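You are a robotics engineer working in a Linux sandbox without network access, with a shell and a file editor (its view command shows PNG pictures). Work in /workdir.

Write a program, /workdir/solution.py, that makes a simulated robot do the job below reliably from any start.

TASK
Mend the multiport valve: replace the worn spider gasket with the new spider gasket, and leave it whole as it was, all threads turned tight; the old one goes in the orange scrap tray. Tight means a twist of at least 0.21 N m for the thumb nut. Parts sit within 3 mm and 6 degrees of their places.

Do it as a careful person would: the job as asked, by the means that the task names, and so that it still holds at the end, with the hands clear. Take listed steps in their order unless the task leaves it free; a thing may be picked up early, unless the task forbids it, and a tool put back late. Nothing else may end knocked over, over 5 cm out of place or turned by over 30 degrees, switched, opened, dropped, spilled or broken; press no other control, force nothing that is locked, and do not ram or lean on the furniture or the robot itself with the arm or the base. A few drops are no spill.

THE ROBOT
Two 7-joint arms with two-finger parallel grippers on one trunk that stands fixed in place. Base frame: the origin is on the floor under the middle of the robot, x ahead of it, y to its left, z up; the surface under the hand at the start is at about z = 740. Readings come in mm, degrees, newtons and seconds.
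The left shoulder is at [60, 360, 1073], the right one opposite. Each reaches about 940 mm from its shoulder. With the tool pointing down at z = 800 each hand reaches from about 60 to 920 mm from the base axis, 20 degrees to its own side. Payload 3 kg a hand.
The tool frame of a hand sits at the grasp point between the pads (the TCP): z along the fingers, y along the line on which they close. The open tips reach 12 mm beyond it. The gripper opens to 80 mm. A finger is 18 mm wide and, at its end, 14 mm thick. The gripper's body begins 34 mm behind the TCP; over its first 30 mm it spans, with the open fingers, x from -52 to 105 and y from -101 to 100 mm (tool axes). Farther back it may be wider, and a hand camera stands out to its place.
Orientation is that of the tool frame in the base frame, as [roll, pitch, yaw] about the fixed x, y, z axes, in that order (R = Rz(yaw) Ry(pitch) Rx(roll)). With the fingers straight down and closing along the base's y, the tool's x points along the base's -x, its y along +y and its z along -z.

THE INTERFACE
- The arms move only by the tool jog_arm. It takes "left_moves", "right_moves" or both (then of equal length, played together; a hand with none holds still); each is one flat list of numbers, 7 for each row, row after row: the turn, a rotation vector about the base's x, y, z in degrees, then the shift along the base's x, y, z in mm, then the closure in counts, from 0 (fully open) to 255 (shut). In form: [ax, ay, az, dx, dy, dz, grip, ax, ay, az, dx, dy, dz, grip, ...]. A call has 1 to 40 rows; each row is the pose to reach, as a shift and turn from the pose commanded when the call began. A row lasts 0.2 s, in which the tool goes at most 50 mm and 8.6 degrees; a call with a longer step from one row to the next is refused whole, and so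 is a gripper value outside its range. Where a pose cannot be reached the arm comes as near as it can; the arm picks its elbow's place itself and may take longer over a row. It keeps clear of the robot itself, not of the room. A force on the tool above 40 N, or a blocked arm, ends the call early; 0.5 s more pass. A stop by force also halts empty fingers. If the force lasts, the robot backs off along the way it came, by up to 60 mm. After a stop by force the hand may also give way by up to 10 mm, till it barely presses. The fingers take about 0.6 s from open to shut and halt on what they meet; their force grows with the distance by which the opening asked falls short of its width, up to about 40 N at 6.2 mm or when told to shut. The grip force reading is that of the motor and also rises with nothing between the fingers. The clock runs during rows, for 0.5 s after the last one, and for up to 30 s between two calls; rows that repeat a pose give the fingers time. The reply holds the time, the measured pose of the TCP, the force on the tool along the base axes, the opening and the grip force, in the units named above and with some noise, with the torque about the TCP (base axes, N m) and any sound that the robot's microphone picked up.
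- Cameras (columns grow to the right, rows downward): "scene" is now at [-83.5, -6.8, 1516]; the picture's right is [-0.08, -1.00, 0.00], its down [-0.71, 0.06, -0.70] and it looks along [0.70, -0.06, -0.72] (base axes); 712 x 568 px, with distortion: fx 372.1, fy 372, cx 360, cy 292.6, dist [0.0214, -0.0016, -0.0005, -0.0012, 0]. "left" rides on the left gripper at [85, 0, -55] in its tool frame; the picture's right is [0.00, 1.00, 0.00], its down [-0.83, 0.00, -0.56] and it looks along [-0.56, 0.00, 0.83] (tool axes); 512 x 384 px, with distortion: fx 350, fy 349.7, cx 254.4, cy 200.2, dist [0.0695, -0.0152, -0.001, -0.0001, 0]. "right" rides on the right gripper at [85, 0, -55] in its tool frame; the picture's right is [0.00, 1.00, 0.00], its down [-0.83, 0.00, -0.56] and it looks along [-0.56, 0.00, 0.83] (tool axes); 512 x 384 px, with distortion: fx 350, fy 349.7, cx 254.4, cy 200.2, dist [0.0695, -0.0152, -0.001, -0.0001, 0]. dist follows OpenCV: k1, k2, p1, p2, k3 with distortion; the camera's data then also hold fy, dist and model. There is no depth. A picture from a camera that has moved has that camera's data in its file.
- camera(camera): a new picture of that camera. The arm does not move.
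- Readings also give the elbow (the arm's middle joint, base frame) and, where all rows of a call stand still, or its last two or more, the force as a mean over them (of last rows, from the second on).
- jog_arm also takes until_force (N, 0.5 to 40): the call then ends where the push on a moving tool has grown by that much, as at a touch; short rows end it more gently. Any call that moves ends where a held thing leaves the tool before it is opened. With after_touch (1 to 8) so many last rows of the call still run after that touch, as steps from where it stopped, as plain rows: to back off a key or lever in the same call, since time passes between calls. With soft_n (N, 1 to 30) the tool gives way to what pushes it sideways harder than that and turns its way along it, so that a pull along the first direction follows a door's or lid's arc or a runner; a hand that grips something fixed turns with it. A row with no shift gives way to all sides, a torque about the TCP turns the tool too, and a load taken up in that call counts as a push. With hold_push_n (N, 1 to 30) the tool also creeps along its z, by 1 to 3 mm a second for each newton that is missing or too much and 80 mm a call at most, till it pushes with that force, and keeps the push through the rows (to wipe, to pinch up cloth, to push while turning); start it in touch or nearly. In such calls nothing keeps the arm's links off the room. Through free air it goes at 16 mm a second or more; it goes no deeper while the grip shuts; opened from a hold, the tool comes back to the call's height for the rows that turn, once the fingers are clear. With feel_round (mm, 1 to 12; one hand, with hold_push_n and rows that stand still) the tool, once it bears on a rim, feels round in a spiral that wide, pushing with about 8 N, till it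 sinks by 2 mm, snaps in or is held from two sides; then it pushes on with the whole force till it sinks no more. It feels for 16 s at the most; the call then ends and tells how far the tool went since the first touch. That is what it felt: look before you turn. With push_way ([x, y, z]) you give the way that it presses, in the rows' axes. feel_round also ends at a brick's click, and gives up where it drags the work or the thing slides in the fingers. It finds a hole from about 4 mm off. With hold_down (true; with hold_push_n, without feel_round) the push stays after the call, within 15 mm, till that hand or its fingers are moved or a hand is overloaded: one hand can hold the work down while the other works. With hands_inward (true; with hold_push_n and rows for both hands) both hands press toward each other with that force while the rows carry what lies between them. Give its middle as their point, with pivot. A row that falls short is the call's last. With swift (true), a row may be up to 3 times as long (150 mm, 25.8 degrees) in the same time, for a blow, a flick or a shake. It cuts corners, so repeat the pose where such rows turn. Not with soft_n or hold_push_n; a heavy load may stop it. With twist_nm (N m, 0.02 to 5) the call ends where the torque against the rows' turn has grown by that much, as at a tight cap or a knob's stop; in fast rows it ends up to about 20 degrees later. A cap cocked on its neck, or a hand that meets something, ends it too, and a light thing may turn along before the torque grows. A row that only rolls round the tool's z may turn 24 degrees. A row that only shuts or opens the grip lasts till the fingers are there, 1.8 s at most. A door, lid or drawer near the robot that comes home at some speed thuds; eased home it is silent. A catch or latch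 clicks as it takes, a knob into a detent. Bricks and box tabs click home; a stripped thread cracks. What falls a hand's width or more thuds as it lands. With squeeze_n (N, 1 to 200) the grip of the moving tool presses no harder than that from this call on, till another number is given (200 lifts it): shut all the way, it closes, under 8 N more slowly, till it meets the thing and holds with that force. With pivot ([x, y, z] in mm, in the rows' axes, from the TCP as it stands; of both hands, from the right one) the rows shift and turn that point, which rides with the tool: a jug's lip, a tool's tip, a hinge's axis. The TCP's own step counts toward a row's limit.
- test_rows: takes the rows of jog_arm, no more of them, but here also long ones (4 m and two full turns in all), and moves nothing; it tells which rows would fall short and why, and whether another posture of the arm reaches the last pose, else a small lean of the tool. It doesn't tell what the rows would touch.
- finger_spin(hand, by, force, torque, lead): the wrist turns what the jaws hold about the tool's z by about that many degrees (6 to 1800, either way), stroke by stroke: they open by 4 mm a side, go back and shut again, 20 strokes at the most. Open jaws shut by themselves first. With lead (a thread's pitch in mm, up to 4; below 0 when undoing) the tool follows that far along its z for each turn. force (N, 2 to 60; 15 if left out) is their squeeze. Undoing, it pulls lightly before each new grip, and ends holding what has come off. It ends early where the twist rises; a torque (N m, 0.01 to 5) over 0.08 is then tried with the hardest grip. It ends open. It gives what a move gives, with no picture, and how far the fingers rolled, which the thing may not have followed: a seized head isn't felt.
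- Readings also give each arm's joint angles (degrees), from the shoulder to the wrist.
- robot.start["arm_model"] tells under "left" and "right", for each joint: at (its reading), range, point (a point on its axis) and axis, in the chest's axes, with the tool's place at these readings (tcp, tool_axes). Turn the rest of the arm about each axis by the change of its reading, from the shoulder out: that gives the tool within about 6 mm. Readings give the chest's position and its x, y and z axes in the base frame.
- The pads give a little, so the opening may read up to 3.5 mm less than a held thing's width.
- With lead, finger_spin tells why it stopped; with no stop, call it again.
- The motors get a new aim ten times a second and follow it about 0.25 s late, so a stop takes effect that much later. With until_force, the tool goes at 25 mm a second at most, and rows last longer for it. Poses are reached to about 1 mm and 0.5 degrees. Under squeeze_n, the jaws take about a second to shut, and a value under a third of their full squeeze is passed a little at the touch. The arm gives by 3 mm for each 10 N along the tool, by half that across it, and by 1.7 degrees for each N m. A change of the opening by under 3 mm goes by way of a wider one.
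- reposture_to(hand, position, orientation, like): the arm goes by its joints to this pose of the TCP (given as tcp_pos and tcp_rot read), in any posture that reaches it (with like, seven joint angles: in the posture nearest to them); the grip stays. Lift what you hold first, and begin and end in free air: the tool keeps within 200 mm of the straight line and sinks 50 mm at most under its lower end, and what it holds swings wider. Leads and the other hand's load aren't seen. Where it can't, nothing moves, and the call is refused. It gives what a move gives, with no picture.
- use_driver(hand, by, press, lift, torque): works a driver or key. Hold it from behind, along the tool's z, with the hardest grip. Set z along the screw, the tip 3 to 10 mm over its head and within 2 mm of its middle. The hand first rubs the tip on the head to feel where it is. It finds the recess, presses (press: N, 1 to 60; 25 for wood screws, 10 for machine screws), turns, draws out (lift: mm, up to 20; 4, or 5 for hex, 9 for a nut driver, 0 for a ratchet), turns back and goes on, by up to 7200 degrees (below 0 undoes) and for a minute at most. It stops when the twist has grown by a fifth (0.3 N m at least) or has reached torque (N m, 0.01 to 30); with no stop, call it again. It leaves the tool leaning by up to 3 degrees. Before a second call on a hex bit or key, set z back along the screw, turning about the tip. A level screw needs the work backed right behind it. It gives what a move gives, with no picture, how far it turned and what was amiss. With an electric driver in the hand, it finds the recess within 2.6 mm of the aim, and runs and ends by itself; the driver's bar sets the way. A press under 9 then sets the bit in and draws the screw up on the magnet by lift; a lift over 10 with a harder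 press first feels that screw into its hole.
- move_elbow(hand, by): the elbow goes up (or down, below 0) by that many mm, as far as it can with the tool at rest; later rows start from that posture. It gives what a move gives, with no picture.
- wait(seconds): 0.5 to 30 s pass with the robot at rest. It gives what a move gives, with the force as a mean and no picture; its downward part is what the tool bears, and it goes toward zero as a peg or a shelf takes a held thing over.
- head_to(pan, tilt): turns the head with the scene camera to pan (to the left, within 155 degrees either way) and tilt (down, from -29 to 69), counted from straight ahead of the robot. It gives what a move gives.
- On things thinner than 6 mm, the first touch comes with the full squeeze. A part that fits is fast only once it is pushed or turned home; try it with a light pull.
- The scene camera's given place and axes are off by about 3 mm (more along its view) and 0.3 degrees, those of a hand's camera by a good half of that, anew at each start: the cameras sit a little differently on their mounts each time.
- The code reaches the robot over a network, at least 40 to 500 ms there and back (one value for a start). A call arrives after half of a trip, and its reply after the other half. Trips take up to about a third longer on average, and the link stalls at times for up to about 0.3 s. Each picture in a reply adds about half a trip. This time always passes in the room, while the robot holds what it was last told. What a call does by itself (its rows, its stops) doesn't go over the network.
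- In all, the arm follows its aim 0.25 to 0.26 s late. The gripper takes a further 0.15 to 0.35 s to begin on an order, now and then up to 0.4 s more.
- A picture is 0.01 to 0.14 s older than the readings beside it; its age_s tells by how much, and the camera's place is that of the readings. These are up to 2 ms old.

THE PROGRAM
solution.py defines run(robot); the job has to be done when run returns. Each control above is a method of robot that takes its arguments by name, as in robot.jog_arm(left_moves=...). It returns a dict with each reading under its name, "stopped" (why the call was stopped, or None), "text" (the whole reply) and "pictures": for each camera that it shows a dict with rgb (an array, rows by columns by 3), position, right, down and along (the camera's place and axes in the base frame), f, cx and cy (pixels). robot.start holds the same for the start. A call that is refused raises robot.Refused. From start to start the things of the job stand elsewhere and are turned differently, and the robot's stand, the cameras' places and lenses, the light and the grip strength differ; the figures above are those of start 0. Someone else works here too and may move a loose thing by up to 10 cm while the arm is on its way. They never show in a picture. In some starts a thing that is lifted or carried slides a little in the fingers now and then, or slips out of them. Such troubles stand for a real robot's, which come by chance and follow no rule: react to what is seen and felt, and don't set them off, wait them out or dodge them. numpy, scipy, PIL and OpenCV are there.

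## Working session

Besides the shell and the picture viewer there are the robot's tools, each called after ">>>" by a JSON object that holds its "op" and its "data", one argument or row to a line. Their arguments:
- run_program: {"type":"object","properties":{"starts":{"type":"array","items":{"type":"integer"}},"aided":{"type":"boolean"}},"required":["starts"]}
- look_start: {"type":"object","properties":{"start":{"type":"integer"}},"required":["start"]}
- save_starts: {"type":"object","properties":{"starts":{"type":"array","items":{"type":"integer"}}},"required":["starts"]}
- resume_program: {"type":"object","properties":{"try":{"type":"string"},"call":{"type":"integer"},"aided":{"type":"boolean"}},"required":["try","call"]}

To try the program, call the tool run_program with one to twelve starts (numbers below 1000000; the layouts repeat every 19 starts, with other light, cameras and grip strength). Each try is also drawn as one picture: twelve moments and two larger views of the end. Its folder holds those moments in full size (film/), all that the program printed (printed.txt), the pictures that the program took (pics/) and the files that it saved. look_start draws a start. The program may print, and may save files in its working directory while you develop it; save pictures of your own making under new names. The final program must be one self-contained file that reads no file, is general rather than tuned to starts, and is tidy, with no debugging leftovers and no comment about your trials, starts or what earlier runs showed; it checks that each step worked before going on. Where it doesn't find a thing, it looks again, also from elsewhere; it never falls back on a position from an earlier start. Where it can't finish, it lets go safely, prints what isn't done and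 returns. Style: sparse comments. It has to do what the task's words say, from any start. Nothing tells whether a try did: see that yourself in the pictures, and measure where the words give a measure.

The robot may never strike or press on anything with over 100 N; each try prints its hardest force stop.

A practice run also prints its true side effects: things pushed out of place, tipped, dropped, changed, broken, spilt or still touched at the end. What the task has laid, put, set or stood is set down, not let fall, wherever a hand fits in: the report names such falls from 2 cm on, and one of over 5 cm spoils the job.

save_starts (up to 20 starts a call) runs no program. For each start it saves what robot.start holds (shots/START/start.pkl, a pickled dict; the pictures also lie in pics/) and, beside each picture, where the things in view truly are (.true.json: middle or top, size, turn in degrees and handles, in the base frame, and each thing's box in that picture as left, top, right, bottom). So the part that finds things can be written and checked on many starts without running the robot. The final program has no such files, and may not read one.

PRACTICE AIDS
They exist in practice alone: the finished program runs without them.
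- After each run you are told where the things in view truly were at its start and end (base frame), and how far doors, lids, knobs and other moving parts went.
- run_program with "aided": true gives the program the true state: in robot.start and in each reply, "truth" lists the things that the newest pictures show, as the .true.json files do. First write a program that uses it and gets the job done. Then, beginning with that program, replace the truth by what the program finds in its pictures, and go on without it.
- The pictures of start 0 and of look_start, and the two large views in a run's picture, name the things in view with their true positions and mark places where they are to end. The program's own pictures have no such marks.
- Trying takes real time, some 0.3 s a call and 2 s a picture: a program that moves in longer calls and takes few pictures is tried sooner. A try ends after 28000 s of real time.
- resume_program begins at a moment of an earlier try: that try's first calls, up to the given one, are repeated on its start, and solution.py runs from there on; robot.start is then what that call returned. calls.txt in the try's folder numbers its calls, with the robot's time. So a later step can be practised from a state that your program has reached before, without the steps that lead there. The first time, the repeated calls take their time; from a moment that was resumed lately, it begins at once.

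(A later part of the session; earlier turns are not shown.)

```bash
cd /workdir && sed -n 360,385p runs/023_start6/log.txt | cut -c1-260; sed -n 60,100p runs/023_start14/log.txt | grep -v '^#' | cut -c1-200; sed -n 100,140p runs/023_start14/log.txt | cut -c1-200; cat dev/t.py; ls runs/023_start14/pics | tail -5
```

```text
== take worn gasket
#207 634.9 jog left_mo=2 p[654.3 58.7 812.2] r[179.6 0.1 144.2] F[-0.5 -0.3 0.3] Mz0.0 w5.9 g35.1 j7 7.8
#208 637.1 jog left_mo=8,until_f=15 p[654.4 58.8 848.2] r[179.5 0.1 144.2] F[-0.2 -0.2 0.1] Mz0.01 w5.9 g35.3 j7 7.5
== set_down
#209 642.3 jog left_mo=22 p[671.9 417.5 806.4] r[179.6 0.1 -144.2] F[-0.3 0.0 -0.2] Mz0.02 w5.9 g35.3 j7 38.7
#210 642.3 cam camera=left
-- regard worn gasket slide [ 0.22  0.04 -1.35] [ 0.16  0.74 -0.2 ] q [0.91 0.91 0.91 0.91 0.91 0.16 0.9  0.9 ]  | est-true [-0.52 -0.82  0.39] dyaw 0.0 true [698.0, 437.0, 798.0] yaw 72.0 tilt 0
#211 644.9 jog left_mo=6,until_f=6 p[671.3 419.4 784.2] r[179.8 1.1 -144.2] F[-0.2 -0.1 -0.1] Mz-0.03 w5.9 g35.2 j7 39.5
#212 646.0 jog left_mo=2 p[672.2 421.7 786.1] r[179.9 0.3 -144.2] F[0.2 1.0 -0.7] Mz-0.01 w5.9 g35.1 j7 38.6
#213 647.2 jog left_mo=2 p[672.2 421.6 786.3] r[-179.8 0.7 -143.7] F[-0.7 0.4 0.6] Mz0.0 w5.9 g34.7 j7 39.1
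** FUMBLE worn gasket row 8 of 14 at [671.96 420.88 752.02] {'until_force': 3.5}
#214 650.2 jog left_mo=16,until_f=3.5 p[672.8 420.9 756.3] r[-180.0 1.0 -143.7] F[-0.6 0.2 0.7] Mz0.01 w13.1 g0.1 j7 41.0
     >> stopped in row 12 (left hand): the force on the tool changed by as much as was asked; the commanded pose now lies on the row's line, as far along as the tool got
#215 651.9 jog left_mo=3 p[672.8 420.9 756.6] r[-180.0 1.0 -143.7] F[0.6 -0.1 0.7] Mz-0.05 w6.5 g35.3 j7 41.0
** still held
#216 653.1 jog left_mo=2 p[672.9 420.8 756.3] r[179.9 0.9 -143.7] F[0.4 -0.2 0.2] Mz-0.01 w16.8 g0.1 j7 40.9
     >> stopped in row 2 (left hand): the force on the tool passed its limit at 40 N (the readings are from after the stop); the commanded pose is now the measured one
#217 654.9 jog left_mo=3 p[673.3 420.9 778.6] r[179.9 0.9 -143.7] F[0.1 0.6 -0.1] Mz-0.01 w19.0 g0.1 j7 40.3
#218 657.3 jog left_mo=8 p[651.8 433.6 890.2] r[179.8 0.0 -172.7] F[-0.2 -0.3 -0.1] Mz-0.01 w80.0 g0.1 j7 8.5
#219 657.3 cam camera=left
-- spot scrap tray [698.77 439.19 740.64] yaw -0.2 tilt 0.4 q [0.75 0.46 0.45 0.52]
-- locate scrap tray [698.77 439.19 740.64] yaw -0.2 tilt 0.4  | est-true [-2.16  0.19  1.14] dyaw -0.2 true [701.0, 439.0, 752.0] yaw 0.0 tilt 0
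#220 659.7 jog left_mo=3 p[653.6 434.6 894.1] r[179.8 -0.1 -172.6] F[-0.3 -0.6 -0.6] Mz0.01 w80.0 g0.0 j7 8.3
#221 659.7 cam camera=left
-- spot worn gasket [699.55 440.57 744.59] yaw 0.5 tilt 0.2 q [0.79 0.21 0.22 0.25]
-- locate worn gasket [699.55 440.57 744.59] yaw 0.5 tilt 0.2  | est-true [-0.44 -0.43  1.09] dyaw 0.5 true [700.0, 441.0, 747.0] yaw 72.0 tilt 0
-- reach_for thumb nut 1 [ 771.97 -160.41  843.09] yaw 0.2 tilt 0.0 q [0.99 0.97]  | est-true [-0.03 -0.41  7.09] dyaw 0.2 true [772.0, -160.0, 853.0] yaw 0.0 tilt 0
-- vacancy thumb nut 1 [ 619.97 -520.65  740.09] yaw -29.8 tilt 0.0
== take thumb nut 1
== unscrew thumb nut 1
== set_down
-- regard thumb nut 1 slide [ 0.98 -0.61 -1.46] [ 0.02 -0.3   0.  ] q [0.92 0.91 0.94 0.94 0.92 0.92 0.94 0.92]  | est-true [-0.13 -0.46  1.06] dyaw -13.0 true [623.0, -521.0, 807.0] yaw 193.0 tilt 1
     >> stopped in row 11 (right hand): the force on the tool changed by as much as was asked; the commanded pose now lies on the row's line, as far along as the tool got
== CHECKPOINT 2 call 65
== take_off thumb nut 2
-- reach_for thumb nut 2 [626.99 -85.44 843.09] yaw -59.8 tilt 0.0 q [0.94 0.92]  | est-true [-0.01 -0.44  7.09] dyaw 0.2 true [627.0, -85.0, 853.0] yaw 0.0 tilt 0
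-- vacancy thumb nut 2 [ 799.97 -380.65  740.09] yaw 0.2 tilt 0.0
== take thumb nut 2
== unscrew thumb nut 2
#71 213.5 jog right_m=29 p[627.0 -84.9 866.8] r[-179.9 -0.5 41.2] F[-0.2 -0.3 0.0] Mz0.05 w28.2 g43.5 j7 -168.3
#72 220.9 jog right_m=29 p[626.5 -85.3 867.5] r[180.0 -0.5 41.3] F[-3.4 -0.3 -1.1] Mz-0.03 w28.2 g43.6 j7 -168.4
#73 228.5 jog right_m=29 p[626.9 -85.0 867.1] r[-179.9 -0.4 41.1] F[-0.5 0.2 -1.3] Mz-0.04 w28.2 g42.5 j7 -168.2
#74 235.7 jog right_m=29 p[626.7 -85.2 866.7] r[-179.8 -0.3 41.3] F[-2.9 -0.3 0.0] Mz0.02 w28.4 g43.4 j7 -168.3
#75 243.1 jog right_m=29 p[626.5 -85.4 867.2] r[-179.9 -0.5 41.3] F[-3.7 0.7 -0.1] Mz0.02 w28.4 g43.0 j7 -168.3
#76 250.6 jog right_m=29 p[627.1 -84.9 866.9] r[-179.8 -0.5 41.4] F[-3.8 1.3 -1.6] Mz0.06 w28.4 g42.9 j7 -168.5
#77 258.2 jog right_m=29 p[627.3 -84.7 866.3] r[-180.0 -0.1 41.4] F[-4.5 0.7 0.5] Mz-0.02 w28.8 g43.5 j7 -168.5
#78 263.4 jog right_m=16 p[627.0 -85.3 865.9] r[179.9 -0.4 120.4] F[-0.1 -0.6 -0.1] Mz-0.01 w28.5 g42.7 j7 86.4
#79 264.7 jog right_m=4,until_f=10 p[628.0 -84.6 872.5] r[-180.0 -0.4 120.4] F[-1.0 -0.1 0.1] Mz0.0 w28.5 g43.0 j7 86.4
#80 265.9 jog right_m=3,until_f=15 p[628.0 -84.6 886.7] r[-180.0 -0.4 120.4] F[0.2 -0.9 -1.2] Mz-0.01 w28.5 g43.0 j7 86.3
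== set_down
#81 271.1 jog right_m=23 p[800.6 -381.3 812.5] r[180.0 -0.3 180.0] F[-0.3 -0.1 -0.1] Mz-0.01 w28.5 g43.0 j7 1.6
#82 271.1 cam camera=right
-- regard thumb nut 2 slide [ 0.07 -0.85 -2.22] [ 0.07 -0.58  0.  ] q [0.97 0.97 0.97 0.96 0.97 0.96 0.97 0.97]  | est-true [ 0.58 -1.16  0.72] dyaw 13.0 true [800.0, -381.0, 807.0] yaw -73.0 tilt 0
#83 273.2 jog right_m=6,until_f=6 p[800.7 -379.0 790.9] r[-180.0 -0.8 -179.5] F[-0.8 -0.4 -0.6] Mz0.0 w28.5 g42.9 j7 1.3
#84 274.2 jog right_m=2 p[799.7 -379.2 791.8] r[-180.0 -0.8 180.0] F[0.3 0.3 0.1] Mz0.05 w28.5 g42.9 j7 1.8
#85 276.9 jog right_m=14,until_f=3.5 p[800.1 -381.0 762.5] r[-180.0 -0.8 180.0] F[0.2 0.2 -0.3] Mz-0.02 w28.5 g43.0 j7 1.6
     >> stopped in row 11 (right hand): the force on the tool changed by as much as was asked; the commanded pose now lies on the row's line, as far along as the tool got
#86 278.1 jog right_m=2 p[800.1 -381.0 762.4] r[-180.0 -0.8 180.0] F[-0.2 0.7 -0.3] Mz0.0 w41.4 g0.1 j7 1.6
#87 279.4 jog right_m=4 p[800.3 -380.9 796.7] r[-180.0 -0.8 180.0] F[0.1 0.4 0.2] Mz0.03 w41.4 g0.0 j7 1.5
== CHECKPOINT 3 call 87
== take_off thumb nut 3
#88 283.3 jog right_m=16 p[626.9 -237.0 899.9] r[-179.8 0.1 -119.9] F[-0.2 0.8 0.2] Mz-0.01 w41.4 g0.0 j7 -40.4
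#89 284.2 jog right_m=2 p[626.9 -236.0 899.0] r[-179.8 0.1 -119.9] F[0.2 -0.9 -1.6] Mz0.0 w41.4 g0.0 j7 -40.2
#90 286.4 jog right_m=8,until_f=5 p[627.8 -235.0 866.5] r[179.8 -0.1 -119.9] F[0.4 -0.6 -0.5] Mz0.0 w41.4 g0.0 j7 -38.9
-- reach_for thumb nut 3 [ 627.4  -236.16  843.08] yaw 60.2 tilt 0.0 q [0.97 0.97]  | est-true [ 0.4  -1.16  7.08] dyaw 0.2 true [627.0, -235.0, 853.0] yaw 0.0 tilt 0
-- vacancy thumb nut 3 [749.97   9.35 740.09] yaw -149.8 tilt 0.0
== take thumb nut 3
#91 287.7 jog right_m=2 p[627.5 -235.0 866.6] r[179.7 -0.1 -119.9] F[-1.3 1.5 0.7] Mz0.0 w28.7 g43.3 j7 -38.9
== unscrew thumb nut 3
#92 294.1 jog right_m=23 p[627.1 -235.3 867.5] r[179.8 -0.1 27.3] F[-7.6 -2.8 1.2] Mz0.0 w28.7 g43.1 j7 -171.7
#93 301.8 jog right_m=29 p[628.1 -234.7 866.8] r[179.9 -0.2 27.6] F[-0.1 0.1 -2.3] Mz0.01 w28.7 g42.9 j7 -172.5
#94 309.4 jog right_m=29 p[627.2 -235.4 868.0] r[179.9 -0.1 27.2] F[-4.1 0.1 3.8] Mz0.03 w28.7 g42.9 j7 -172.0
#95 317.0 jog right_m=29 p[627.4 -235.3 867.8] r[179.9 -0.2 27.4] F[-4.1 0.8 0.6] Mz-0.01 w28.5 g43.2 j7 -172.4
#96 324.8 jog right_m=29 p[628.1 -235.0 867.2] r[179.8 -0.3 27.4] F[0.0 2.8 -0.6] Mz-0.03 w28.7 g43.4 j7 -172.7
#97 332.3 jog right_m=29 p[627.7 -235.1 866.5] r[179.7 -0.3 27.6] F[-0.5 0.5 -2.0] Mz0.02 w28.3 g42.5 j7 -172.1
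#98 339.9 jog right_m=29 p[627.9 -235.3 867.4] r[179.7 -0.2 27.9] F[-3.8 -0.1 -0.3] Mz-0.05 w28.2 g43.6 j7 -172.8
#99 347.6 jog right_m=29 p[627.8 -235.6 867.0] r[179.9 0.0 27.7] F[-3.8 0.3 0.1] Mz0.02 w28.2 g42.6 j7 -173.0
#100 351.1 jog right_m=10 p[627.9 -235.6 867.0] r[179.6 0.1 -119.7] F[-0.7 -0.2 -0.1] Mz-0.03 w28.3 g42.7 j7 -39.9
#101 352.5 jog right_m=4,until_f=10 p[628.0 -235.5 873.1] r[179.6 0.1 -119.7] F[-0.1 -0.4 -0.4] Mz0.03 w28.3 g43.0 j7 -40.2
** FUMBLE thumb nut 3 row 2 of 3 at [ 627.4  -236.16  888.08] {'until_force': 15}
import sys,json,glob,os
sys.path.insert(0,'/workdir/dev')
import numpy as np
np.set_printoptions(precision=2,suppress=True,linewidth=200)
for f in sorted(glob.glob('/workdir/src/[a-c]_*.py')): exec(open(f).read())
CAM=np.eye(4); CAM[:3,:3]=np.array([[0,1,0],[-0.8273,0,-0.5618],[-0.5618,0,0.8273]]).T; CAM[:3,3]=[85,0,-55]
def LV(f,mount=None,opening=80):
    c=json.load(open(f.replace('.png','.json'))); c['rgb']=cv2.imread(f)[:,:,::-1].copy()
    mount=np.zeros(6) if mount is None else mount
    v=View(c,mount)
    if 'scene' not in f: v=View(c,mount,v.given@inv(CAM),opening)
    v.raw=c['rgb']; v.name=f
    return v
def show(T): return f'{T[:3,3]} yaw {yaw_of(T):.2f} tilt {tilt_of(T):.2f}'
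def draw(v,items,sc=2,mask=True):
    im=cv2.resize(v.raw[:,:,::-1],None,fx=sc,fy=sc,interpolation=cv2.INTER_CUBIC)
    if mask:
        cs,_=cv2.findContours(cv2.resize(v.clear,None,fx=sc,fy=sc,interpolation=0),cv2.RETR_LIST,cv2.CHAIN_APPROX_NONE); cv2.drawContours(im,cs,-1,(255,0,255),1)
    for model,T in items:
        for s in model:
            P=s.outline(apply(inv(T),v.camera[:3,3]))[:,:3]
            for u in v.project(apply(T,P)):
                cv2.circle(im,tuple(np.round(((u+.5)*sc-.5)*16).astype(int).tolist()),18,(0,255,0),-1,cv2.LINE_AA,4)
    return im if 'scene' in v.name else im[::-1,::-1].copy()
def grid(ims,cols,out='/workdir/dev/m.png'):
    ims=[cv2.resize(i,ims[0].shape[1::-1]) for i in ims]
    while len(ims)%cols: ims.append(np.zeros_like(ims[0]))
    cv2.imwrite(out,np.vstack([np.hstack(ims[i:i+cols]) for i in range(0,len(ims),cols)]))
def top(v,c,half,s=4,gain=1,gridstep=10):
    g=(np.arange(int(2*half*s))+.5)/s-half
    Y,X=np.meshgrid(-g,-g)
    uv=v.project(np.c_[X.ravel()+c[0],Y.ravel()+c[1],np.full(X.size,c[2])]).reshape(X.shape+(2,)).astype(np.float32)
    im=cv2.remap(v.raw[:,:,::-1],uv[...,0],uv[...,1],cv2.INTER_CUBIC)
    im=(im.astype(np.float32)*gain).clip(0,255).astype(np.uint8)
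    if gridstep:
        for a in range(-int(half//gridstep)*gridstep,int(half)+1,gridstep):
            for b in range(-int(half//gridstep)*gridstep,int(half)+1,gridstep):
                cv2.circle(im,(int((half-b)*s),int((half-a)*s)),2 if a==0 or b==0 else 1,(0,255,255),-1)
    return im
import re
def truths(run):
    return {j['n']:j for j in map(json.loads,open(f'/workdir/runs/{run}/truth.txt'))}
def RV(run,n,mounts=None):
    f=glob.glob(f'/workdir/runs/{run}/pics/{n:03d}_*.png')[0]; side=f[:-4].split('_')[-1]
    w=truths(run)[n]['w'].get(side,80) if os.path.exists(f'/workdir/runs/{run}/truth.txt') else 80
    v=LV(f,None if mounts is None else mounts.get(side),w); v.side=side; return v
import functools
@functools.lru_cache(None)
def cams(run):
    ns=[int(l.split()[0]) for l in open(f'/workdir/runs/{run}/calls.txt') if l.split()[-1]=='camera']
    fs=sorted([f for f in glob.glob(f'/workdir/runs/{run}/pics/*.png') if not os.path.basename(f).startswith('000')],key=lambda f:int(os.path.basename(f).split('_')[0]))
    assert len(ns)==len(fs),(len(ns),len(fs))
    return dict(zip(ns,fs))
@functools.lru_cache(None)
def widths(run):
    w={'left':80,'right':80}; out={}
    for l in open(f'/workdir/runs/{run}/log.txt'):
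        m=re.match(r'#(\d+) \S+ jog (left|right).* w([\d.-]+) g',l)
        if m: w[m[2]]=float(m[3])
        m=re.match(r'#(\d+) \S+ cam camera=(\w+)',l)
        if m: out[int(m[1])]=w.get(m[2],80)
    return out
def RV(run,n,mounts=None):
    f=cams(run)[n]; side=f[:-4].split('_')[-1]
    v=LV(f,None if mounts is None else mounts.get(side),widths(run)[n]); v.side=side; return v
VV={0:(680,-110),1:(680,-60),2:(730,-110),3:(680,-110),4:(780,-110),5:(780,40),6:(680,40),7:(730,40),8:(680,-10),9:(730,-110),10:(680,-110),11:(680,-60),12:(780,-60),13:(780,-110),14:(680,-160),15:(730,-110),16:(730,-110),17:(680,40),18:(680,-60)}
def vmodel(rd=69.3,zd=109.6,rn=14.4,z0=116.5,z1=129.8,rc=92.1,an=125):
    return [arc(rd,zd,zd,'pale')]+[arc(rn,z0,z1,'blue',polar(rc,a),gap=2) for a in (0,an,-an)]
@functools.lru_cache(None)
def cal15(s):
    run=f'015_start{s}'; M={'left':np.zeros(6),'right':np.zeros(6)}; V=VV[s]
    vs=[RV(run,n,M) for n in cams(run) if 4<n<34]
    vs=[v for v in vs if np.linalg.norm(v.project(np.array([[*V,850]]))[0]-[256,192])<90]
    T,q=fit(vs,vmodel(),pose_at([*V,740]),[.3,.3,.3,.01,.01,.1],mounts=list(M.values()))
    return M,vs
@functools.lru_cache(None)
def cal0():
    m=np.zeros(6); vs=[LV(f'/workdir/runs/002_start0/pics/{n:03d}_right.png',m) for n in (14,16,19,21)]
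    fit(vs,vmodel(),pose_at([680,-110,740]),[.2,.2,.2,.01,.01,.1],mounts=[m]); return m,vs
def resid(vs,model,T):
    e=np.concatenate([((v.project(apply(T,e[:,:3]))-e[:,5:7])*e[:,3:5]).sum(1) for v in vs for e in [edges(v,model,T,3)]])
    return np.mean(e**2/(e**2+.5))
def tune(model,base,data,slack,iters=3,d=.4,skip=()):
    data=[list(x) for x in data]
    def cost(k):
        out=[]
        for x in data:
            T,q=fit(x[0],model(**k),x[1],slack,reaches=(2.5,)); out.append(resid(x[0],model(**k),T))
        return np.mean(out)
    for it in range(iters):
        for k in base:
            if k in skip: continue
            c=[cost({**base,k:base[k]+e}) for e in (-d,0,d)]
            base[k]=float(base[k]+np.clip(d/2*(c[0]-c[2])/max(c[0]-2*c[1]+c[2],1e-6),-2*d,2*d))
        print({k:round(v,2) for k,v in base.items()},round(cost(base),3))
    return base
def plane(v,T,half,s=4,gain=1,gridstep=10):
    g=(np.arange(int(2*half*s))+.5)/s-half
    Y,X=np.meshgrid(-g,-g)
    uv=v.project(apply(T,np.c_[X.ravel(),Y.ravel(),np.zeros(X.size)])).reshape(X.shape+(2,)).astype(np.float32)
    im=(cv2.remap(v.raw[:,:,::-1],uv[...,0],uv[...,1],cv2.INTER_CUBIC).astype(np.float32)*gain).clip(0,255).astype(np.uint8)
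    for a in range(-int(half//gridstep)*gridstep,int(half)+1,gridstep):
        for b in range(-int(half//gridstep)*gridstep,int(half)+1,gridstep):
            cv2.circle(im,(int((half-b)*s),int((half-a)*s)),2 if a==0 or b==0 else 1,(0,255,255),-1)
    return im
def mounts(run):
    return {l.split()[2]:np.array(json.loads(l.split("mount")[1])) for l in open(f"/workdir/runs/{run}/log.txt") if l.startswith("-- calibrate")}
OFF={'handle':(-36,0,12),'cover':(16,0,23.5),'rotor':(0,0,42),'nut':(0,0,17),'worn':(0,0,3.5),'new':(0,0,3.5)}
def tpose(run,n,key,near=None):
    c=[o for o in truths(run)[n]['truth'] if key in o['name'] and 'centre' in o]
    if near is not None: c.sort(key=lambda o:np.linalg.norm(np.array(o['centre'])-near))
    o=c[0]; return pose_at(o['centre'],o['yaw']+90)@pose_at(-np.array(OFF[key],float))
106_right.png
138_right.json
138_right.png
141_right.json
141_right.png
```

```bash
cd /workdir && grep -l 'passed its limit' runs/0{16,17,18,19,2}*/log.txt; for f in $(grep -l 'passed its limit' runs/0{19,2}*/log.txt); do echo $f; grep -B3 'passed its limit' $f | cut -c1-200; done; cat dev/mock.py
```

```text
runs/018_start2/log.txt
runs/021_start0/log.txt
runs/021_start12/log.txt
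runs/021_start17/log.txt
runs/021_start2/log.txt
runs/022_start5/log.txt
runs/023_start6/log.txt
runs/021_start0/log.txt
#630 1509.3 jog right_m=7,soft_n=2 p[772.0 -110.0 867.2] r[-178.4 -2.8 179.7] F[-2.0 -1.2 -36.1] Mz-0.03 w28.5 g40.1 j7 24.4
== seat thumb nut 1
#631 1510.2 jog right_m=3 p[772.1 -110.2 867.3] r[-178.3 -2.8 179.7] F[-0.7 -2.0 -8.5] Mz-0.02 w28.5 g40.1 j7 24.4
     >> stopped in row 2 (right hand): the force on the tool passed its limit at 47 N (the readings are from after the stop); the commanded pose is now the measured one
--
#632 test_rows every row is in reach
-- option right (16, (array([ 570.34, -310.25,  764.19]), np.float64(29.999999999999993), np.float64(7.016709298534876e-15)), False)
#633 1512.3 jog right_m=21 p[770.5 -109.8 875.4] r[-179.9 -3.1 179.7] F[-8.1 -1.0 -1.5] Mz-0.01 w28.3 g40.1 j7 23.6
     >> stopped in row 3 (right hand): the force on the tool passed its limit at 46 N (the readings are from after the stop); the commanded pose is now the measured one
--
#634 test_rows every row is in reach
-- option right (18, (array([ 590.34, -320.25,  764.19]), np.float64(-30.00000000000002), np.float64(7.016709298534876e-15)), False)
#635 1514.5 jog right_m=19 p[766.5 -110.1 884.3] r[179.6 -3.1 178.8] F[-5.9 -1.5 -5.2] Mz0.0 w27.4 g40.1 j7 24.2
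     >> stopped in row 4 (right hand): the force on the tool passed its limit at 42 N (the readings are from after the stop); the commanded pose is now the measured one
--
#636 test_rows every row is in reach
-- option right (17, (array([ 570.34, -310.25,  764.19]), np.float64(29.999999999999993), np.float64(7.016709298534876e-15)), False)
#637 1516.2 jog right_m=20 p[765.8 -109.4 893.0] r[179.5 -3.4 178.9] F[0.4 -0.3 0.7] Mz-0.01 w0.2 g23.1 j7 24.0
     >> stopped in row 3 (right hand): the force on the tool passed its limit at 40 N (the readings are from after the stop); the commanded pose is now the measured one
--
#1090 2385.9 jog right_m=2 p[771.8 -109.9 867.5] r[180.0 0.2 179.6] F[-0.2 -0.7 -0.3] Mz0.07 w28.4 g40.4 j7 20.8
== unscrew thumb nut 1
#1091 2389.6 jog right_m=20 p[772.7 -111.3 867.9] r[-179.8 0.1 120.7] F[-3.0 -0.2 1.0] Mz-0.53 w28.4 g40.2 j7 75.2
     >> stopped in row 10 (right hand): the force on the tool passed its limit at 40 N (the readings are from after the stop); the commanded pose is now the measured one
--
#1103 2429.7 jog right_m=2 p[772.3 -109.9 866.3] r[180.0 0.0 179.8] F[-1.3 2.7 -0.1] Mz-0.29 w28.1 g40.0 j7 20.1
== unscrew thumb nut 1
#1104 2435.2 jog right_m=20 p[772.7 -110.5 867.6] r[-179.9 -0.3 -27.0] F[1.6 2.5 -0.7] Mz-0.11 w28.2 g39.5 j7 -122.2
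     >> stopped in row 19 (right hand): the force on the tool passed its limit at 40 N (the readings are from after the stop); the commanded pose is now the measured one
runs/021_start12/log.txt
#743 1701.0 jog right_m=2 p[729.1 16.4 867.7] r[179.8 -0.3 -150.3] F[2.0 -3.3 -0.5] Mz0.31 w28.3 g45.3 j7 1.4
== unscrew thumb nut 2
#744 1704.7 jog right_m=21 p[725.7 17.9 867.3] r[-180.0 -0.3 122.1] F[-3.8 -1.0 2.8] Mz-0.03 w28.3 g44.6 j7 83.4
     >> stopped in row 11 (right hand): the force on the tool passed its limit at 40 N (the readings are from after the stop); the commanded pose is now the measured one
--
== unscrew thumb nut 2
#757 1749.5 jog right_m=21 p[727.4 15.3 868.7] r[179.9 -0.3 43.3] F[2.0 -2.3 0.2] Mz-0.62 w28.5 g44.4 j7 -179.8
#758 1756.3 jog right_m=29 p[727.1 16.2 868.0] r[180.0 -0.4 -87.6] F[-2.0 -2.5 1.6] Mz0.26 w28.5 g44.6 j7 -56.3
     >> stopped in row 25 (right hand): the force on the tool passed its limit at 40 N (the readings are from after the stop); the commanded pose is now the measured one
--
#771 1805.0 jog right_m=29 p[727.9 16.1 869.2] r[179.9 -0.2 43.0] F[-0.5 -1.2 1.2] Mz-0.86 w28.2 g45.0 j7 -179.6
#772 1812.7 jog right_m=29 p[727.8 16.0 868.7] r[-180.0 -0.1 43.3] F[0.3 -0.3 -0.2] Mz-0.76 w28.2 g45.0 j7 -180.1
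#773 1818.1 jog right_m=29 p[725.5 16.8 868.6] r[-179.8 -0.1 139.6] F[3.1 2.3 0.7] Mz0.05 w28.9 g44.6 j7 67.2
     >> stopped in row 19 (right hand): the force on the tool passed its limit at 40 N (the readings are from after the stop); the commanded pose is now the measured one
--
== unscrew thumb nut 2
#786 1862.7 jog right_m=21 p[728.0 16.4 868.8] r[-180.0 -0.4 43.2] F[-0.3 -2.9 0.6] Mz-0.34 w28.3 g44.5 j7 -179.8
#787 1869.4 jog right_m=29 p[726.6 19.5 868.0] r[-179.8 -0.3 -78.8] F[0.0 0.1 0.3] Mz-0.25 w28.1 g45.3 j7 -64.3
     >> stopped in row 26 (right hand): the force on the tool passed its limit at 40 N (the readings are from after the stop); the commanded pose is now the measured one
--
#798 1904.1 jog right_m=2 p[727.8 15.8 868.4] r[179.9 -0.3 -150.2] F[-0.2 -1.1 0.7] Mz-0.19 w28.3 g44.7 j7 2.2
== unscrew thumb nut 2
#799 1908.0 jog right_m=21 p[726.9 15.7 867.9] r[-180.0 -0.2 119.4] F[-0.5 0.9 -0.5] Mz0.06 w29.0 g44.7 j7 86.4
     >> stopped in row 10 (right hand): the force on the tool passed its limit at 40 N (the readings are from after the stop); the commanded pose is now the measured one
--
#810 1944.5 jog right_m=2 p[727.0 15.1 867.0] r[-180.0 0.0 -150.2] F[1.0 0.5 -0.4] Mz0.38 w28.7 g44.9 j7 2.2
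== unscrew thumb nut 2
#811 1949.9 jog right_m=21 p[727.0 15.6 867.3] r[-180.0 0.0 -61.5] F[-2.4 -3.0 3.3] Mz0.02 w28.8 g44.9 j7 -80.6
     >> stopped in row 18 (right hand): the force on the tool passed its limit at 40 N (the readings are from after the stop); the commanded pose is now the measured one
--
#820 1980.3 jog right_m=2 p[727.3 15.5 866.9] r[-180.0 0.1 -150.1] F[1.4 -2.9 0.2] Mz-0.25 w28.5 g45.2 j7 2.4
== unscrew thumb nut 2
#821 1984.2 jog right_m=21 p[726.8 15.7 866.5] r[-179.6 -0.3 155.5] F[2.3 0.3 -1.2] Mz0.26 w28.2 g45.5 j7 53.2
     >> stopped in row 12 (right hand): the force on the tool passed its limit at 40 N (the readings are from after the stop); the commanded pose is now the measured one
runs/021_start17/log.txt
#663 1384.4 jog left_mo=2 p[771.3 39.8 867.3] r[180.0 -0.1 179.2] F[-1.1 -0.2 1.6] Mz0.32 w28.3 g43.6 j7 24.1
== unscrew thumb nut 1
#664 1390.4 jog left_mo=26 p[771.2 41.8 867.3] r[-179.8 0.3 112.9] F[1.7 -1.0 -0.2] Mz0.24 w28.4 g42.8 j7 -39.0
     >> stopped in row 22 (left hand): the force on the tool passed its limit at 40 N (the readings are from after the stop); the commanded pose is now the measured one
--
#674 1423.8 jog left_mo=2 p[771.2 39.8 867.0] r[179.9 0.2 179.7] F[-0.5 -0.6 1.4] Mz0.34 w28.3 g42.9 j7 24.3
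== unscrew thumb nut 1
#675 1429.2 jog left_mo=26 p[771.2 36.8 866.8] r[180.0 0.2 72.7] F[2.9 -2.0 -0.7] Mz0.0 w28.6 g42.9 j7 -76.9
     >> stopped in row 20 (left hand): the force on the tool passed its limit at 40 N (the readings are from after the stop); the commanded pose is now the measured one
--
#686 1463.8 jog left_mo=2 p[772.4 39.7 866.6] r[-179.8 0.0 179.6] F[0.4 -0.1 0.2] Mz0.17 w28.3 g43.2 j7 23.9
== unscrew thumb nut 1
#687 1469.1 jog left_mo=26 p[772.0 39.5 866.3] r[180.0 0.3 43.7] F[-0.8 -1.1 0.0] Mz-0.07 w28.8 g43.2 j7 -104.6
     >> stopped in row 19 (left hand): the force on the tool passed its limit at 40 N (the readings are from after the stop); the commanded pose is now the measured one
--
== unscrew thumb nut 1
#697 1506.7 jog left_mo=26 p[772.2 40.3 868.2] r[-179.9 0.2 -101.3] F[-1.7 0.4 -0.2] Mz-0.24 w28.9 g42.6 j7 98.4
#698 1512.7 jog left_mo=29 p[772.0 42.0 867.3] r[-179.9 0.0 87.3] F[-1.3 1.4 1.0] Mz0.0 w28.4 g43.5 j7 -63.5
     >> stopped in row 23 (left hand): the force on the tool passed its limit at 40 N (the readings are from after the stop); the commanded pose is now the measured one
--
== unscrew thumb nut 1
#710 1555.0 jog left_mo=26 p[771.9 39.3 868.9] r[-179.8 -0.1 -101.7] F[2.1 -2.9 0.1] Mz-0.51 w28.7 g42.7 j7 97.8
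#711 1561.4 jog left_mo=29 p[772.1 39.0 868.0] r[180.0 0.1 87.0] F[1.6 -1.4 0.2] Mz0.06 w28.3 g42.6 j7 -63.7
     >> stopped in row 23 (left hand): the force on the tool passed its limit at 40 N (the readings are from after the stop); the commanded pose is now the measured one
--
#720 1595.0 jog left_mo=2 p[770.9 39.8 867.8] r[-179.8 0.0 179.8] F[0.2 -1.0 1.0] Mz0.05 w28.3 g43.6 j7 24.0
== unscrew thumb nut 1
#721 1600.4 jog left_mo=26 p[771.1 37.6 867.5] r[180.0 0.1 67.8] F[-1.9 1.0 2.9] Mz-0.39 w28.4 g43.0 j7 -81.7
     >> stopped in row 20 (left hand): the force on the tool passed its limit at 40 N (the readings are from after the stop); the commanded pose is now the measured one
--
#732 1635.4 jog left_mo=2 p[772.5 39.8 865.0] r[-179.8 0.0 179.9] F[-0.1 1.6 0.9] Mz-0.24 w28.2 g43.1 j7 24.1
== unscrew thumb nut 1
#733 1642.4 jog left_mo=26 p[772.6 40.4 867.0] r[180.0 0.1 -121.8] F[-2.7 2.3 0.4] Mz0.04 w28.4 g42.6 j7 78.9
     >> stopped in row 26 (left hand): the force on the tool passed its limit at 40 N (the readings are from after the stop); the commanded pose is now the measured one
runs/021_start2/log.txt
#656 1523.1 jog right_m=2 p[820.3 -111.2 866.4] r[-180.0 0.1 -149.9] F[1.8 -0.9 0.3] Mz0.15 w28.1 g40.0 j7 -11.8
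== unscrew thumb nut 1
#657 1526.9 jog right_m=21 p[822.8 -112.9 866.9] r[179.9 -0.3 110.1] F[-1.3 1.2 2.2] Mz0.0 w28.6 g40.0 j7 84.6
     >> stopped in row 11 (right hand): the force on the tool passed its limit at 40 N (the readings are from after the stop); the commanded pose is now the measured one
--
== unscrew thumb nut 1
#670 1576.1 jog right_m=21 p[821.0 -110.9 869.1] r[179.9 0.1 32.7] F[1.1 3.4 1.5] Mz-0.6 w28.0 g40.2 j7 -188.1
#671 1583.1 jog right_m=29 p[822.0 -111.8 868.8] r[179.8 0.0 -91.4] F[-2.6 -1.4 1.2] Mz0.27 w28.0 g40.5 j7 -68.1
     >> stopped in row 25 (right hand): the force on the tool passed its limit at 40 N (the readings are from after the stop); the commanded pose is now the measured one
--
#682 1620.7 jog right_m=2 p[821.7 -110.4 865.4] r[-179.8 0.1 -150.2] F[0.9 0.6 -0.9] Mz0.22 w28.1 g40.0 j7 -11.0
== unscrew thumb nut 1
#683 1626.1 jog right_m=21 p[821.8 -109.0 867.1] r[-180.0 0.0 -85.6] F[1.1 -0.4 0.8] Mz-0.21 w28.4 g40.1 j7 -73.2
     >> stopped in row 18 (right hand): the force on the tool passed its limit at 40 N (the readings are from after the stop); the commanded pose is now the measured one
--
#693 1660.6 jog right_m=2 p[821.2 -110.7 867.0] r[-179.6 0.2 -149.8] F[0.1 1.1 0.1] Mz-0.21 w28.4 g39.8 j7 -11.1
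== unscrew thumb nut 1
#694 1666.1 jog right_m=22 p[822.9 -113.5 867.0] r[-180.0 0.2 -69.5] F[4.4 -0.4 1.2] Mz-0.26 w29.0 g40.0 j7 -89.0
     >> stopped in row 19 (right hand): the force on the tool passed its limit at 40 N (the readings are from after the stop); the commanded pose is now the measured one
--
#706 1705.7 jog right_m=21 p[822.4 -110.1 867.6] r[180.0 -0.1 32.9] F[2.3 3.0 -0.8] Mz-0.37 w28.3 g40.1 j7 -188.1
#707 1713.4 jog right_m=29 p[821.7 -110.3 867.4] r[-179.8 -0.3 33.0] F[0.4 0.3 -0.3] Mz-0.34 w28.3 g39.4 j7 -188.1
#708 1719.3 jog right_m=29 p[822.1 -110.5 866.5] r[180.0 -0.3 149.9] F[4.7 0.2 0.4] Mz0.07 w28.4 g40.3 j7 46.9
     >> stopped in row 20 (right hand): the force on the tool passed its limit at 40 N (the readings are from after the stop); the commanded pose is now the measured one
--
#719 1760.0 jog right_m=2 p[821.4 -110.9 867.8] r[179.8 0.4 -150.0] F[0.0 0.4 0.2] Mz-0.07 w28.6 g40.0 j7 -10.6
== unscrew thumb nut 1
#720 1765.5 jog right_m=21 p[822.3 -110.7 867.8] r[-179.9 -0.2 -66.3] F[-1.1 0.3 1.2] Mz-0.07 w28.7 g40.3 j7 -91.4
     >> stopped in row 19 (right hand): the force on the tool passed its limit at 40 N (the readings are from after the stop); the commanded pose is now the measured one
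--
== unscrew thumb nut 1
#732 1805.6 jog right_m=21 p[822.3 -109.9 867.9] r[179.9 0.2 33.2] F[3.0 -1.2 0.6] Mz0.12 w28.4 g40.1 j7 -188.6
#733 1811.3 jog right_m=29 p[822.5 -111.5 867.0] r[179.9 0.1 117.2] F[-2.7 0.2 4.2] Mz-0.06 w28.8 g40.2 j7 78.5
     >> stopped in row 19 (right hand): the force on the tool passed its limit at 40 N (the readings are from after the stop); the commanded pose is now the measured one
runs/022_start5/log.txt
#287 827.4 jog left_mo=10,swift=True p[873.4 40.0 866.9] r[179.7 -29.7 19.3] F[8.4 0.8 -0.8] Mz-0.01 w29.0 g38.0 j7 -120.8
     >> left hand out of reach, approached as far as the arm can: row 10 (row 10: the arm is stretched; short by 1.0 mm and 4.0 degrees)
#288 832.7 jog left_mo=13,swift=True p[871.1 39.4 868.4] r[179.7 -30.1 22.6] F[25.0 -12.3 -4.7] Mz-0.03 w28.6 g37.8 j7 -117.5
     >> stopped in row 13 (left hand): the force on the tool passed its limit at 46 N (the readings are from after the stop); the commanded pose is now the measured one
runs/023_start6/log.txt
#215 651.9 jog left_mo=3 p[672.8 420.9 756.6] r[-180.0 1.0 -143.7] F[0.6 -0.1 0.7] Mz-0.05 w6.5 g35.3 j7 41.0
** still held
#216 653.1 jog left_mo=2 p[672.9 420.8 756.3] r[179.9 0.9 -143.7] F[0.4 -0.2 0.2] Mz-0.01 w16.8 g0.1 j7 40.9
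     >> stopped in row 2 (left hand): the force on the tool passed its limit at 40 N (the readings are from after the stop); the commanded pose is now the measured one
# geometry-only dry run: real scene picture, ideal arms, no contacts
import sys,pickle,glob,json,time
import numpy as np
np.set_printoptions(precision=1,suppress=True,linewidth=200)
for f in sorted(glob.glob('/workdir/src/*.py')): exec(compile(open(f).read(),f,'exec'))
real_search,real_fit=search,fit
class Fake:
    class Refused(Exception): pass
    def __init__(s,n):
        s.start=pickle.load(open(f'/workdir/shots/{n}/start.pkl','rb')); s.r=dict(s.start); s.t=0; s.calls=0; s.pics=0; s.width=0; s.spun=0; s.minspare=99
        s.home=(sorted(glob.glob(f'/workdir/runs/016_start{n}/pics/*scene.png'))+[None,None])[1]
        s.truth={o['name']:o for o in json.load(open(glob.glob(f'/workdir/shots/{n}/pics/*scene.true.json')[0]))['things']}
    def head_to(s,**k): pass
    def camera(s,camera):
        s.pics+=1; p=dict(s.start['pictures'][camera])
        if camera=='scene' and s.home: p=json.load(open(s.home.replace('.png','.json'))); p['rgb']=cv2.imread(s.home)[:,:,::-1].copy()
        if camera!='scene':
            a=getattr(job,camera); C=a.tool@a.eye; p.update(position=C[:3,3],right=C[:3,0],down=C[:3,1],along=C[:3,2])
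        return {'pictures':{camera:p}}
    def jog_arm(s,**k):
        side='left' if 'left_moves' in k else 'right'; a=getattr(job,side); rows=np.array(k[side+'_moves']).reshape(-1,7); assert len(rows)<=40
        T0=a.tool; last=T0; stopped=None; s.calls+=1; s.t+=.7+.2*len(rows)
        for r in rows:
            T=np.eye(4); T[:3,:3]=Rotation.from_rotvec(r[:3],degrees=True).as_matrix()@T0[:3,:3]; T[:3,3]=T0[:3,3]+r[3:6]
            v=Rotation.from_matrix((inv(last)@T)[:3,:3]).as_rotvec(degrees=True); m=3 if k.get('swift') else 1
            assert np.linalg.norm(T[:3,3]-last[:3,3])<=50*m and (np.linalg.norm(v)<=8.6*m or (flat(v)<.01 and abs(v[2])<=24)),(v,k.keys())
            if a.spare(T)<-3: s.minspare=min(s.minspare,a.spare(T))
            if 'twist_nm' in k:
                if s.spun>2100: stopped='twist'; T=last; break
                s.spun+=np.linalg.norm(v)
            last=T
        if k.get('until_force')==4: T[2,3]+=8; stopped='force'
        if k.get('until_force')==3.5: T[2,3]+=10; stopped='force'
        if k.get('until_force')==5 and a.load: T[2,3]+=5; stopped='force'; s.spun=0
        s.r=dict(s.r); s.r[side+'_moment']=[0,0,.4]
        s.r=dict(s.r); s.r[side+'_tcp_pos']=T[:3,3]; s.r[side+'_tcp_rot']=Rotation.from_matrix(T[:3,:3]).as_euler('xyz',degrees=True)
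        w=80*(1-rows[-1,6]/255); s.r[side+'_grip_width']=w if w>1 else s.width
        j=list(s.r[side+'_joint angles']); j[6]=a.sign*(a.aim(T)[1]-a.bearing(T[:3,3])); s.r[side+'_joint angles']=j
        s.r['stopped']=stopped; s.r['text']=''
        return s.r
def search(view,model,guesses,radius,cell=1.5,count=1):
    if view.tool is None: return real_search(view,model,guesses,radius,cell,count)
    if model is VALVE: c=robot.truth['valve cover']['centre']; return [(pose_at([round(c[0]-16,-1),c[1],740]),1)]
    return [(guesses[0],1)]
def fit(views,model,pose,*a,**k):
    return real_fit(views,model,pose,*a,**k) if views[0].tool is None else (pose,.9)
class J(Job):
    def spot(s,view,thing,guess): return guess
    def take(s,part): robot.width=part.width; Job.take(s,part)
    def find(s,part): pass
    def tour(s,arm,pose,stops):
        r=Job.tour(s,arm,pose,stops); tours.append(len(r)); return r
    def choose_grip(s,part):
        Job.choose_grip(s,part); arm=part.arm; p,y,l=arm.aim(part.pose@part.grip)
        if VERB: print('   grip',part.name,arm.side,p,round(y),round(l),round(arm.spare(part.pose@part.grip)))
        if abs(l)>4: spots.append(f'<{part.name[:5]} {l:.0f}>')
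    def swing(s,arm,p,lean):
        r=Job.swing(s,arm,p,lean)
        if abs(lean)>4: spots.append(f'swing {r[1]-r[0]:.0f}')
        return r
    def vacancy(s,part):
        t=time.time(); r=Job.vacancy(s,part); parked.append(placed(part.posts,r)); spots.append(f'{part.name[:6]}{(r[:2,3]-s.valve[:2,3]).round()}'); s.tv=max(getattr(s,'tv',0),time.time()-t); return r
VERB=len(sys.argv)==2
import cv2
ims=[]
for n in map(int,sys.argv[1:]):
    robot=Fake(n); job=J(robot); spots=[]; parked=[]; tours=[]
    try: job.work()
    except Impasse as m: print('FAIL',m)
    print(n,job.valve[:2,3],job.handle.arm.side,tours,'t',round(robot.t),'calls',robot.calls,'pics',robot.pics,'minspare',round(robot.minspare),'plan s',round(getattr(job,'tv',0),1),' '.join(spots),flush=True)
    sc=.6; im=top2(robot,job,sc) if 0 else None
    if robot.home:
        v=View(robot.camera('scene')['pictures']['scene'],job.scene_mount); V=job.valve[:3,3]
        g=lambda n,h:(h-(np.arange(int(n*sc))+.5)/sc)
        Y,X=np.meshgrid(g(1700,850),g(500,270)); P=np.c_[X.ravel(),Y.ravel(),0*X.ravel()]+V
        uv=v.project(P).reshape(X.shape+(2,)).astype(np.float32); im=cv2.remap(v.rgb[:,:,::-1].astype(np.uint8),uv[...,0],uv[...,1],1)
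        im[(job.room(P[:,:2])<3).reshape(X.shape)]//=2
        px=lambda x,y:(int((850-y+V[1])*sc),int((270-x+V[0])*sc))
        cv2.circle(im,px(*job.handle.arm.shoulder[:2]),int(785*sc),(0,255,255),1)
        for x,y,r,_ in np.vstack([job.fixtures[1:]]+parked): cv2.circle(im,px(x,y),int(r*sc),(0,255,0),1)
        cv2.imwrite(f'/tmp/plan{n}.png',im)grep: runs/019*/log.txt: No such file or directory
grep: runs/019*/log.txt: No such file or directory
```

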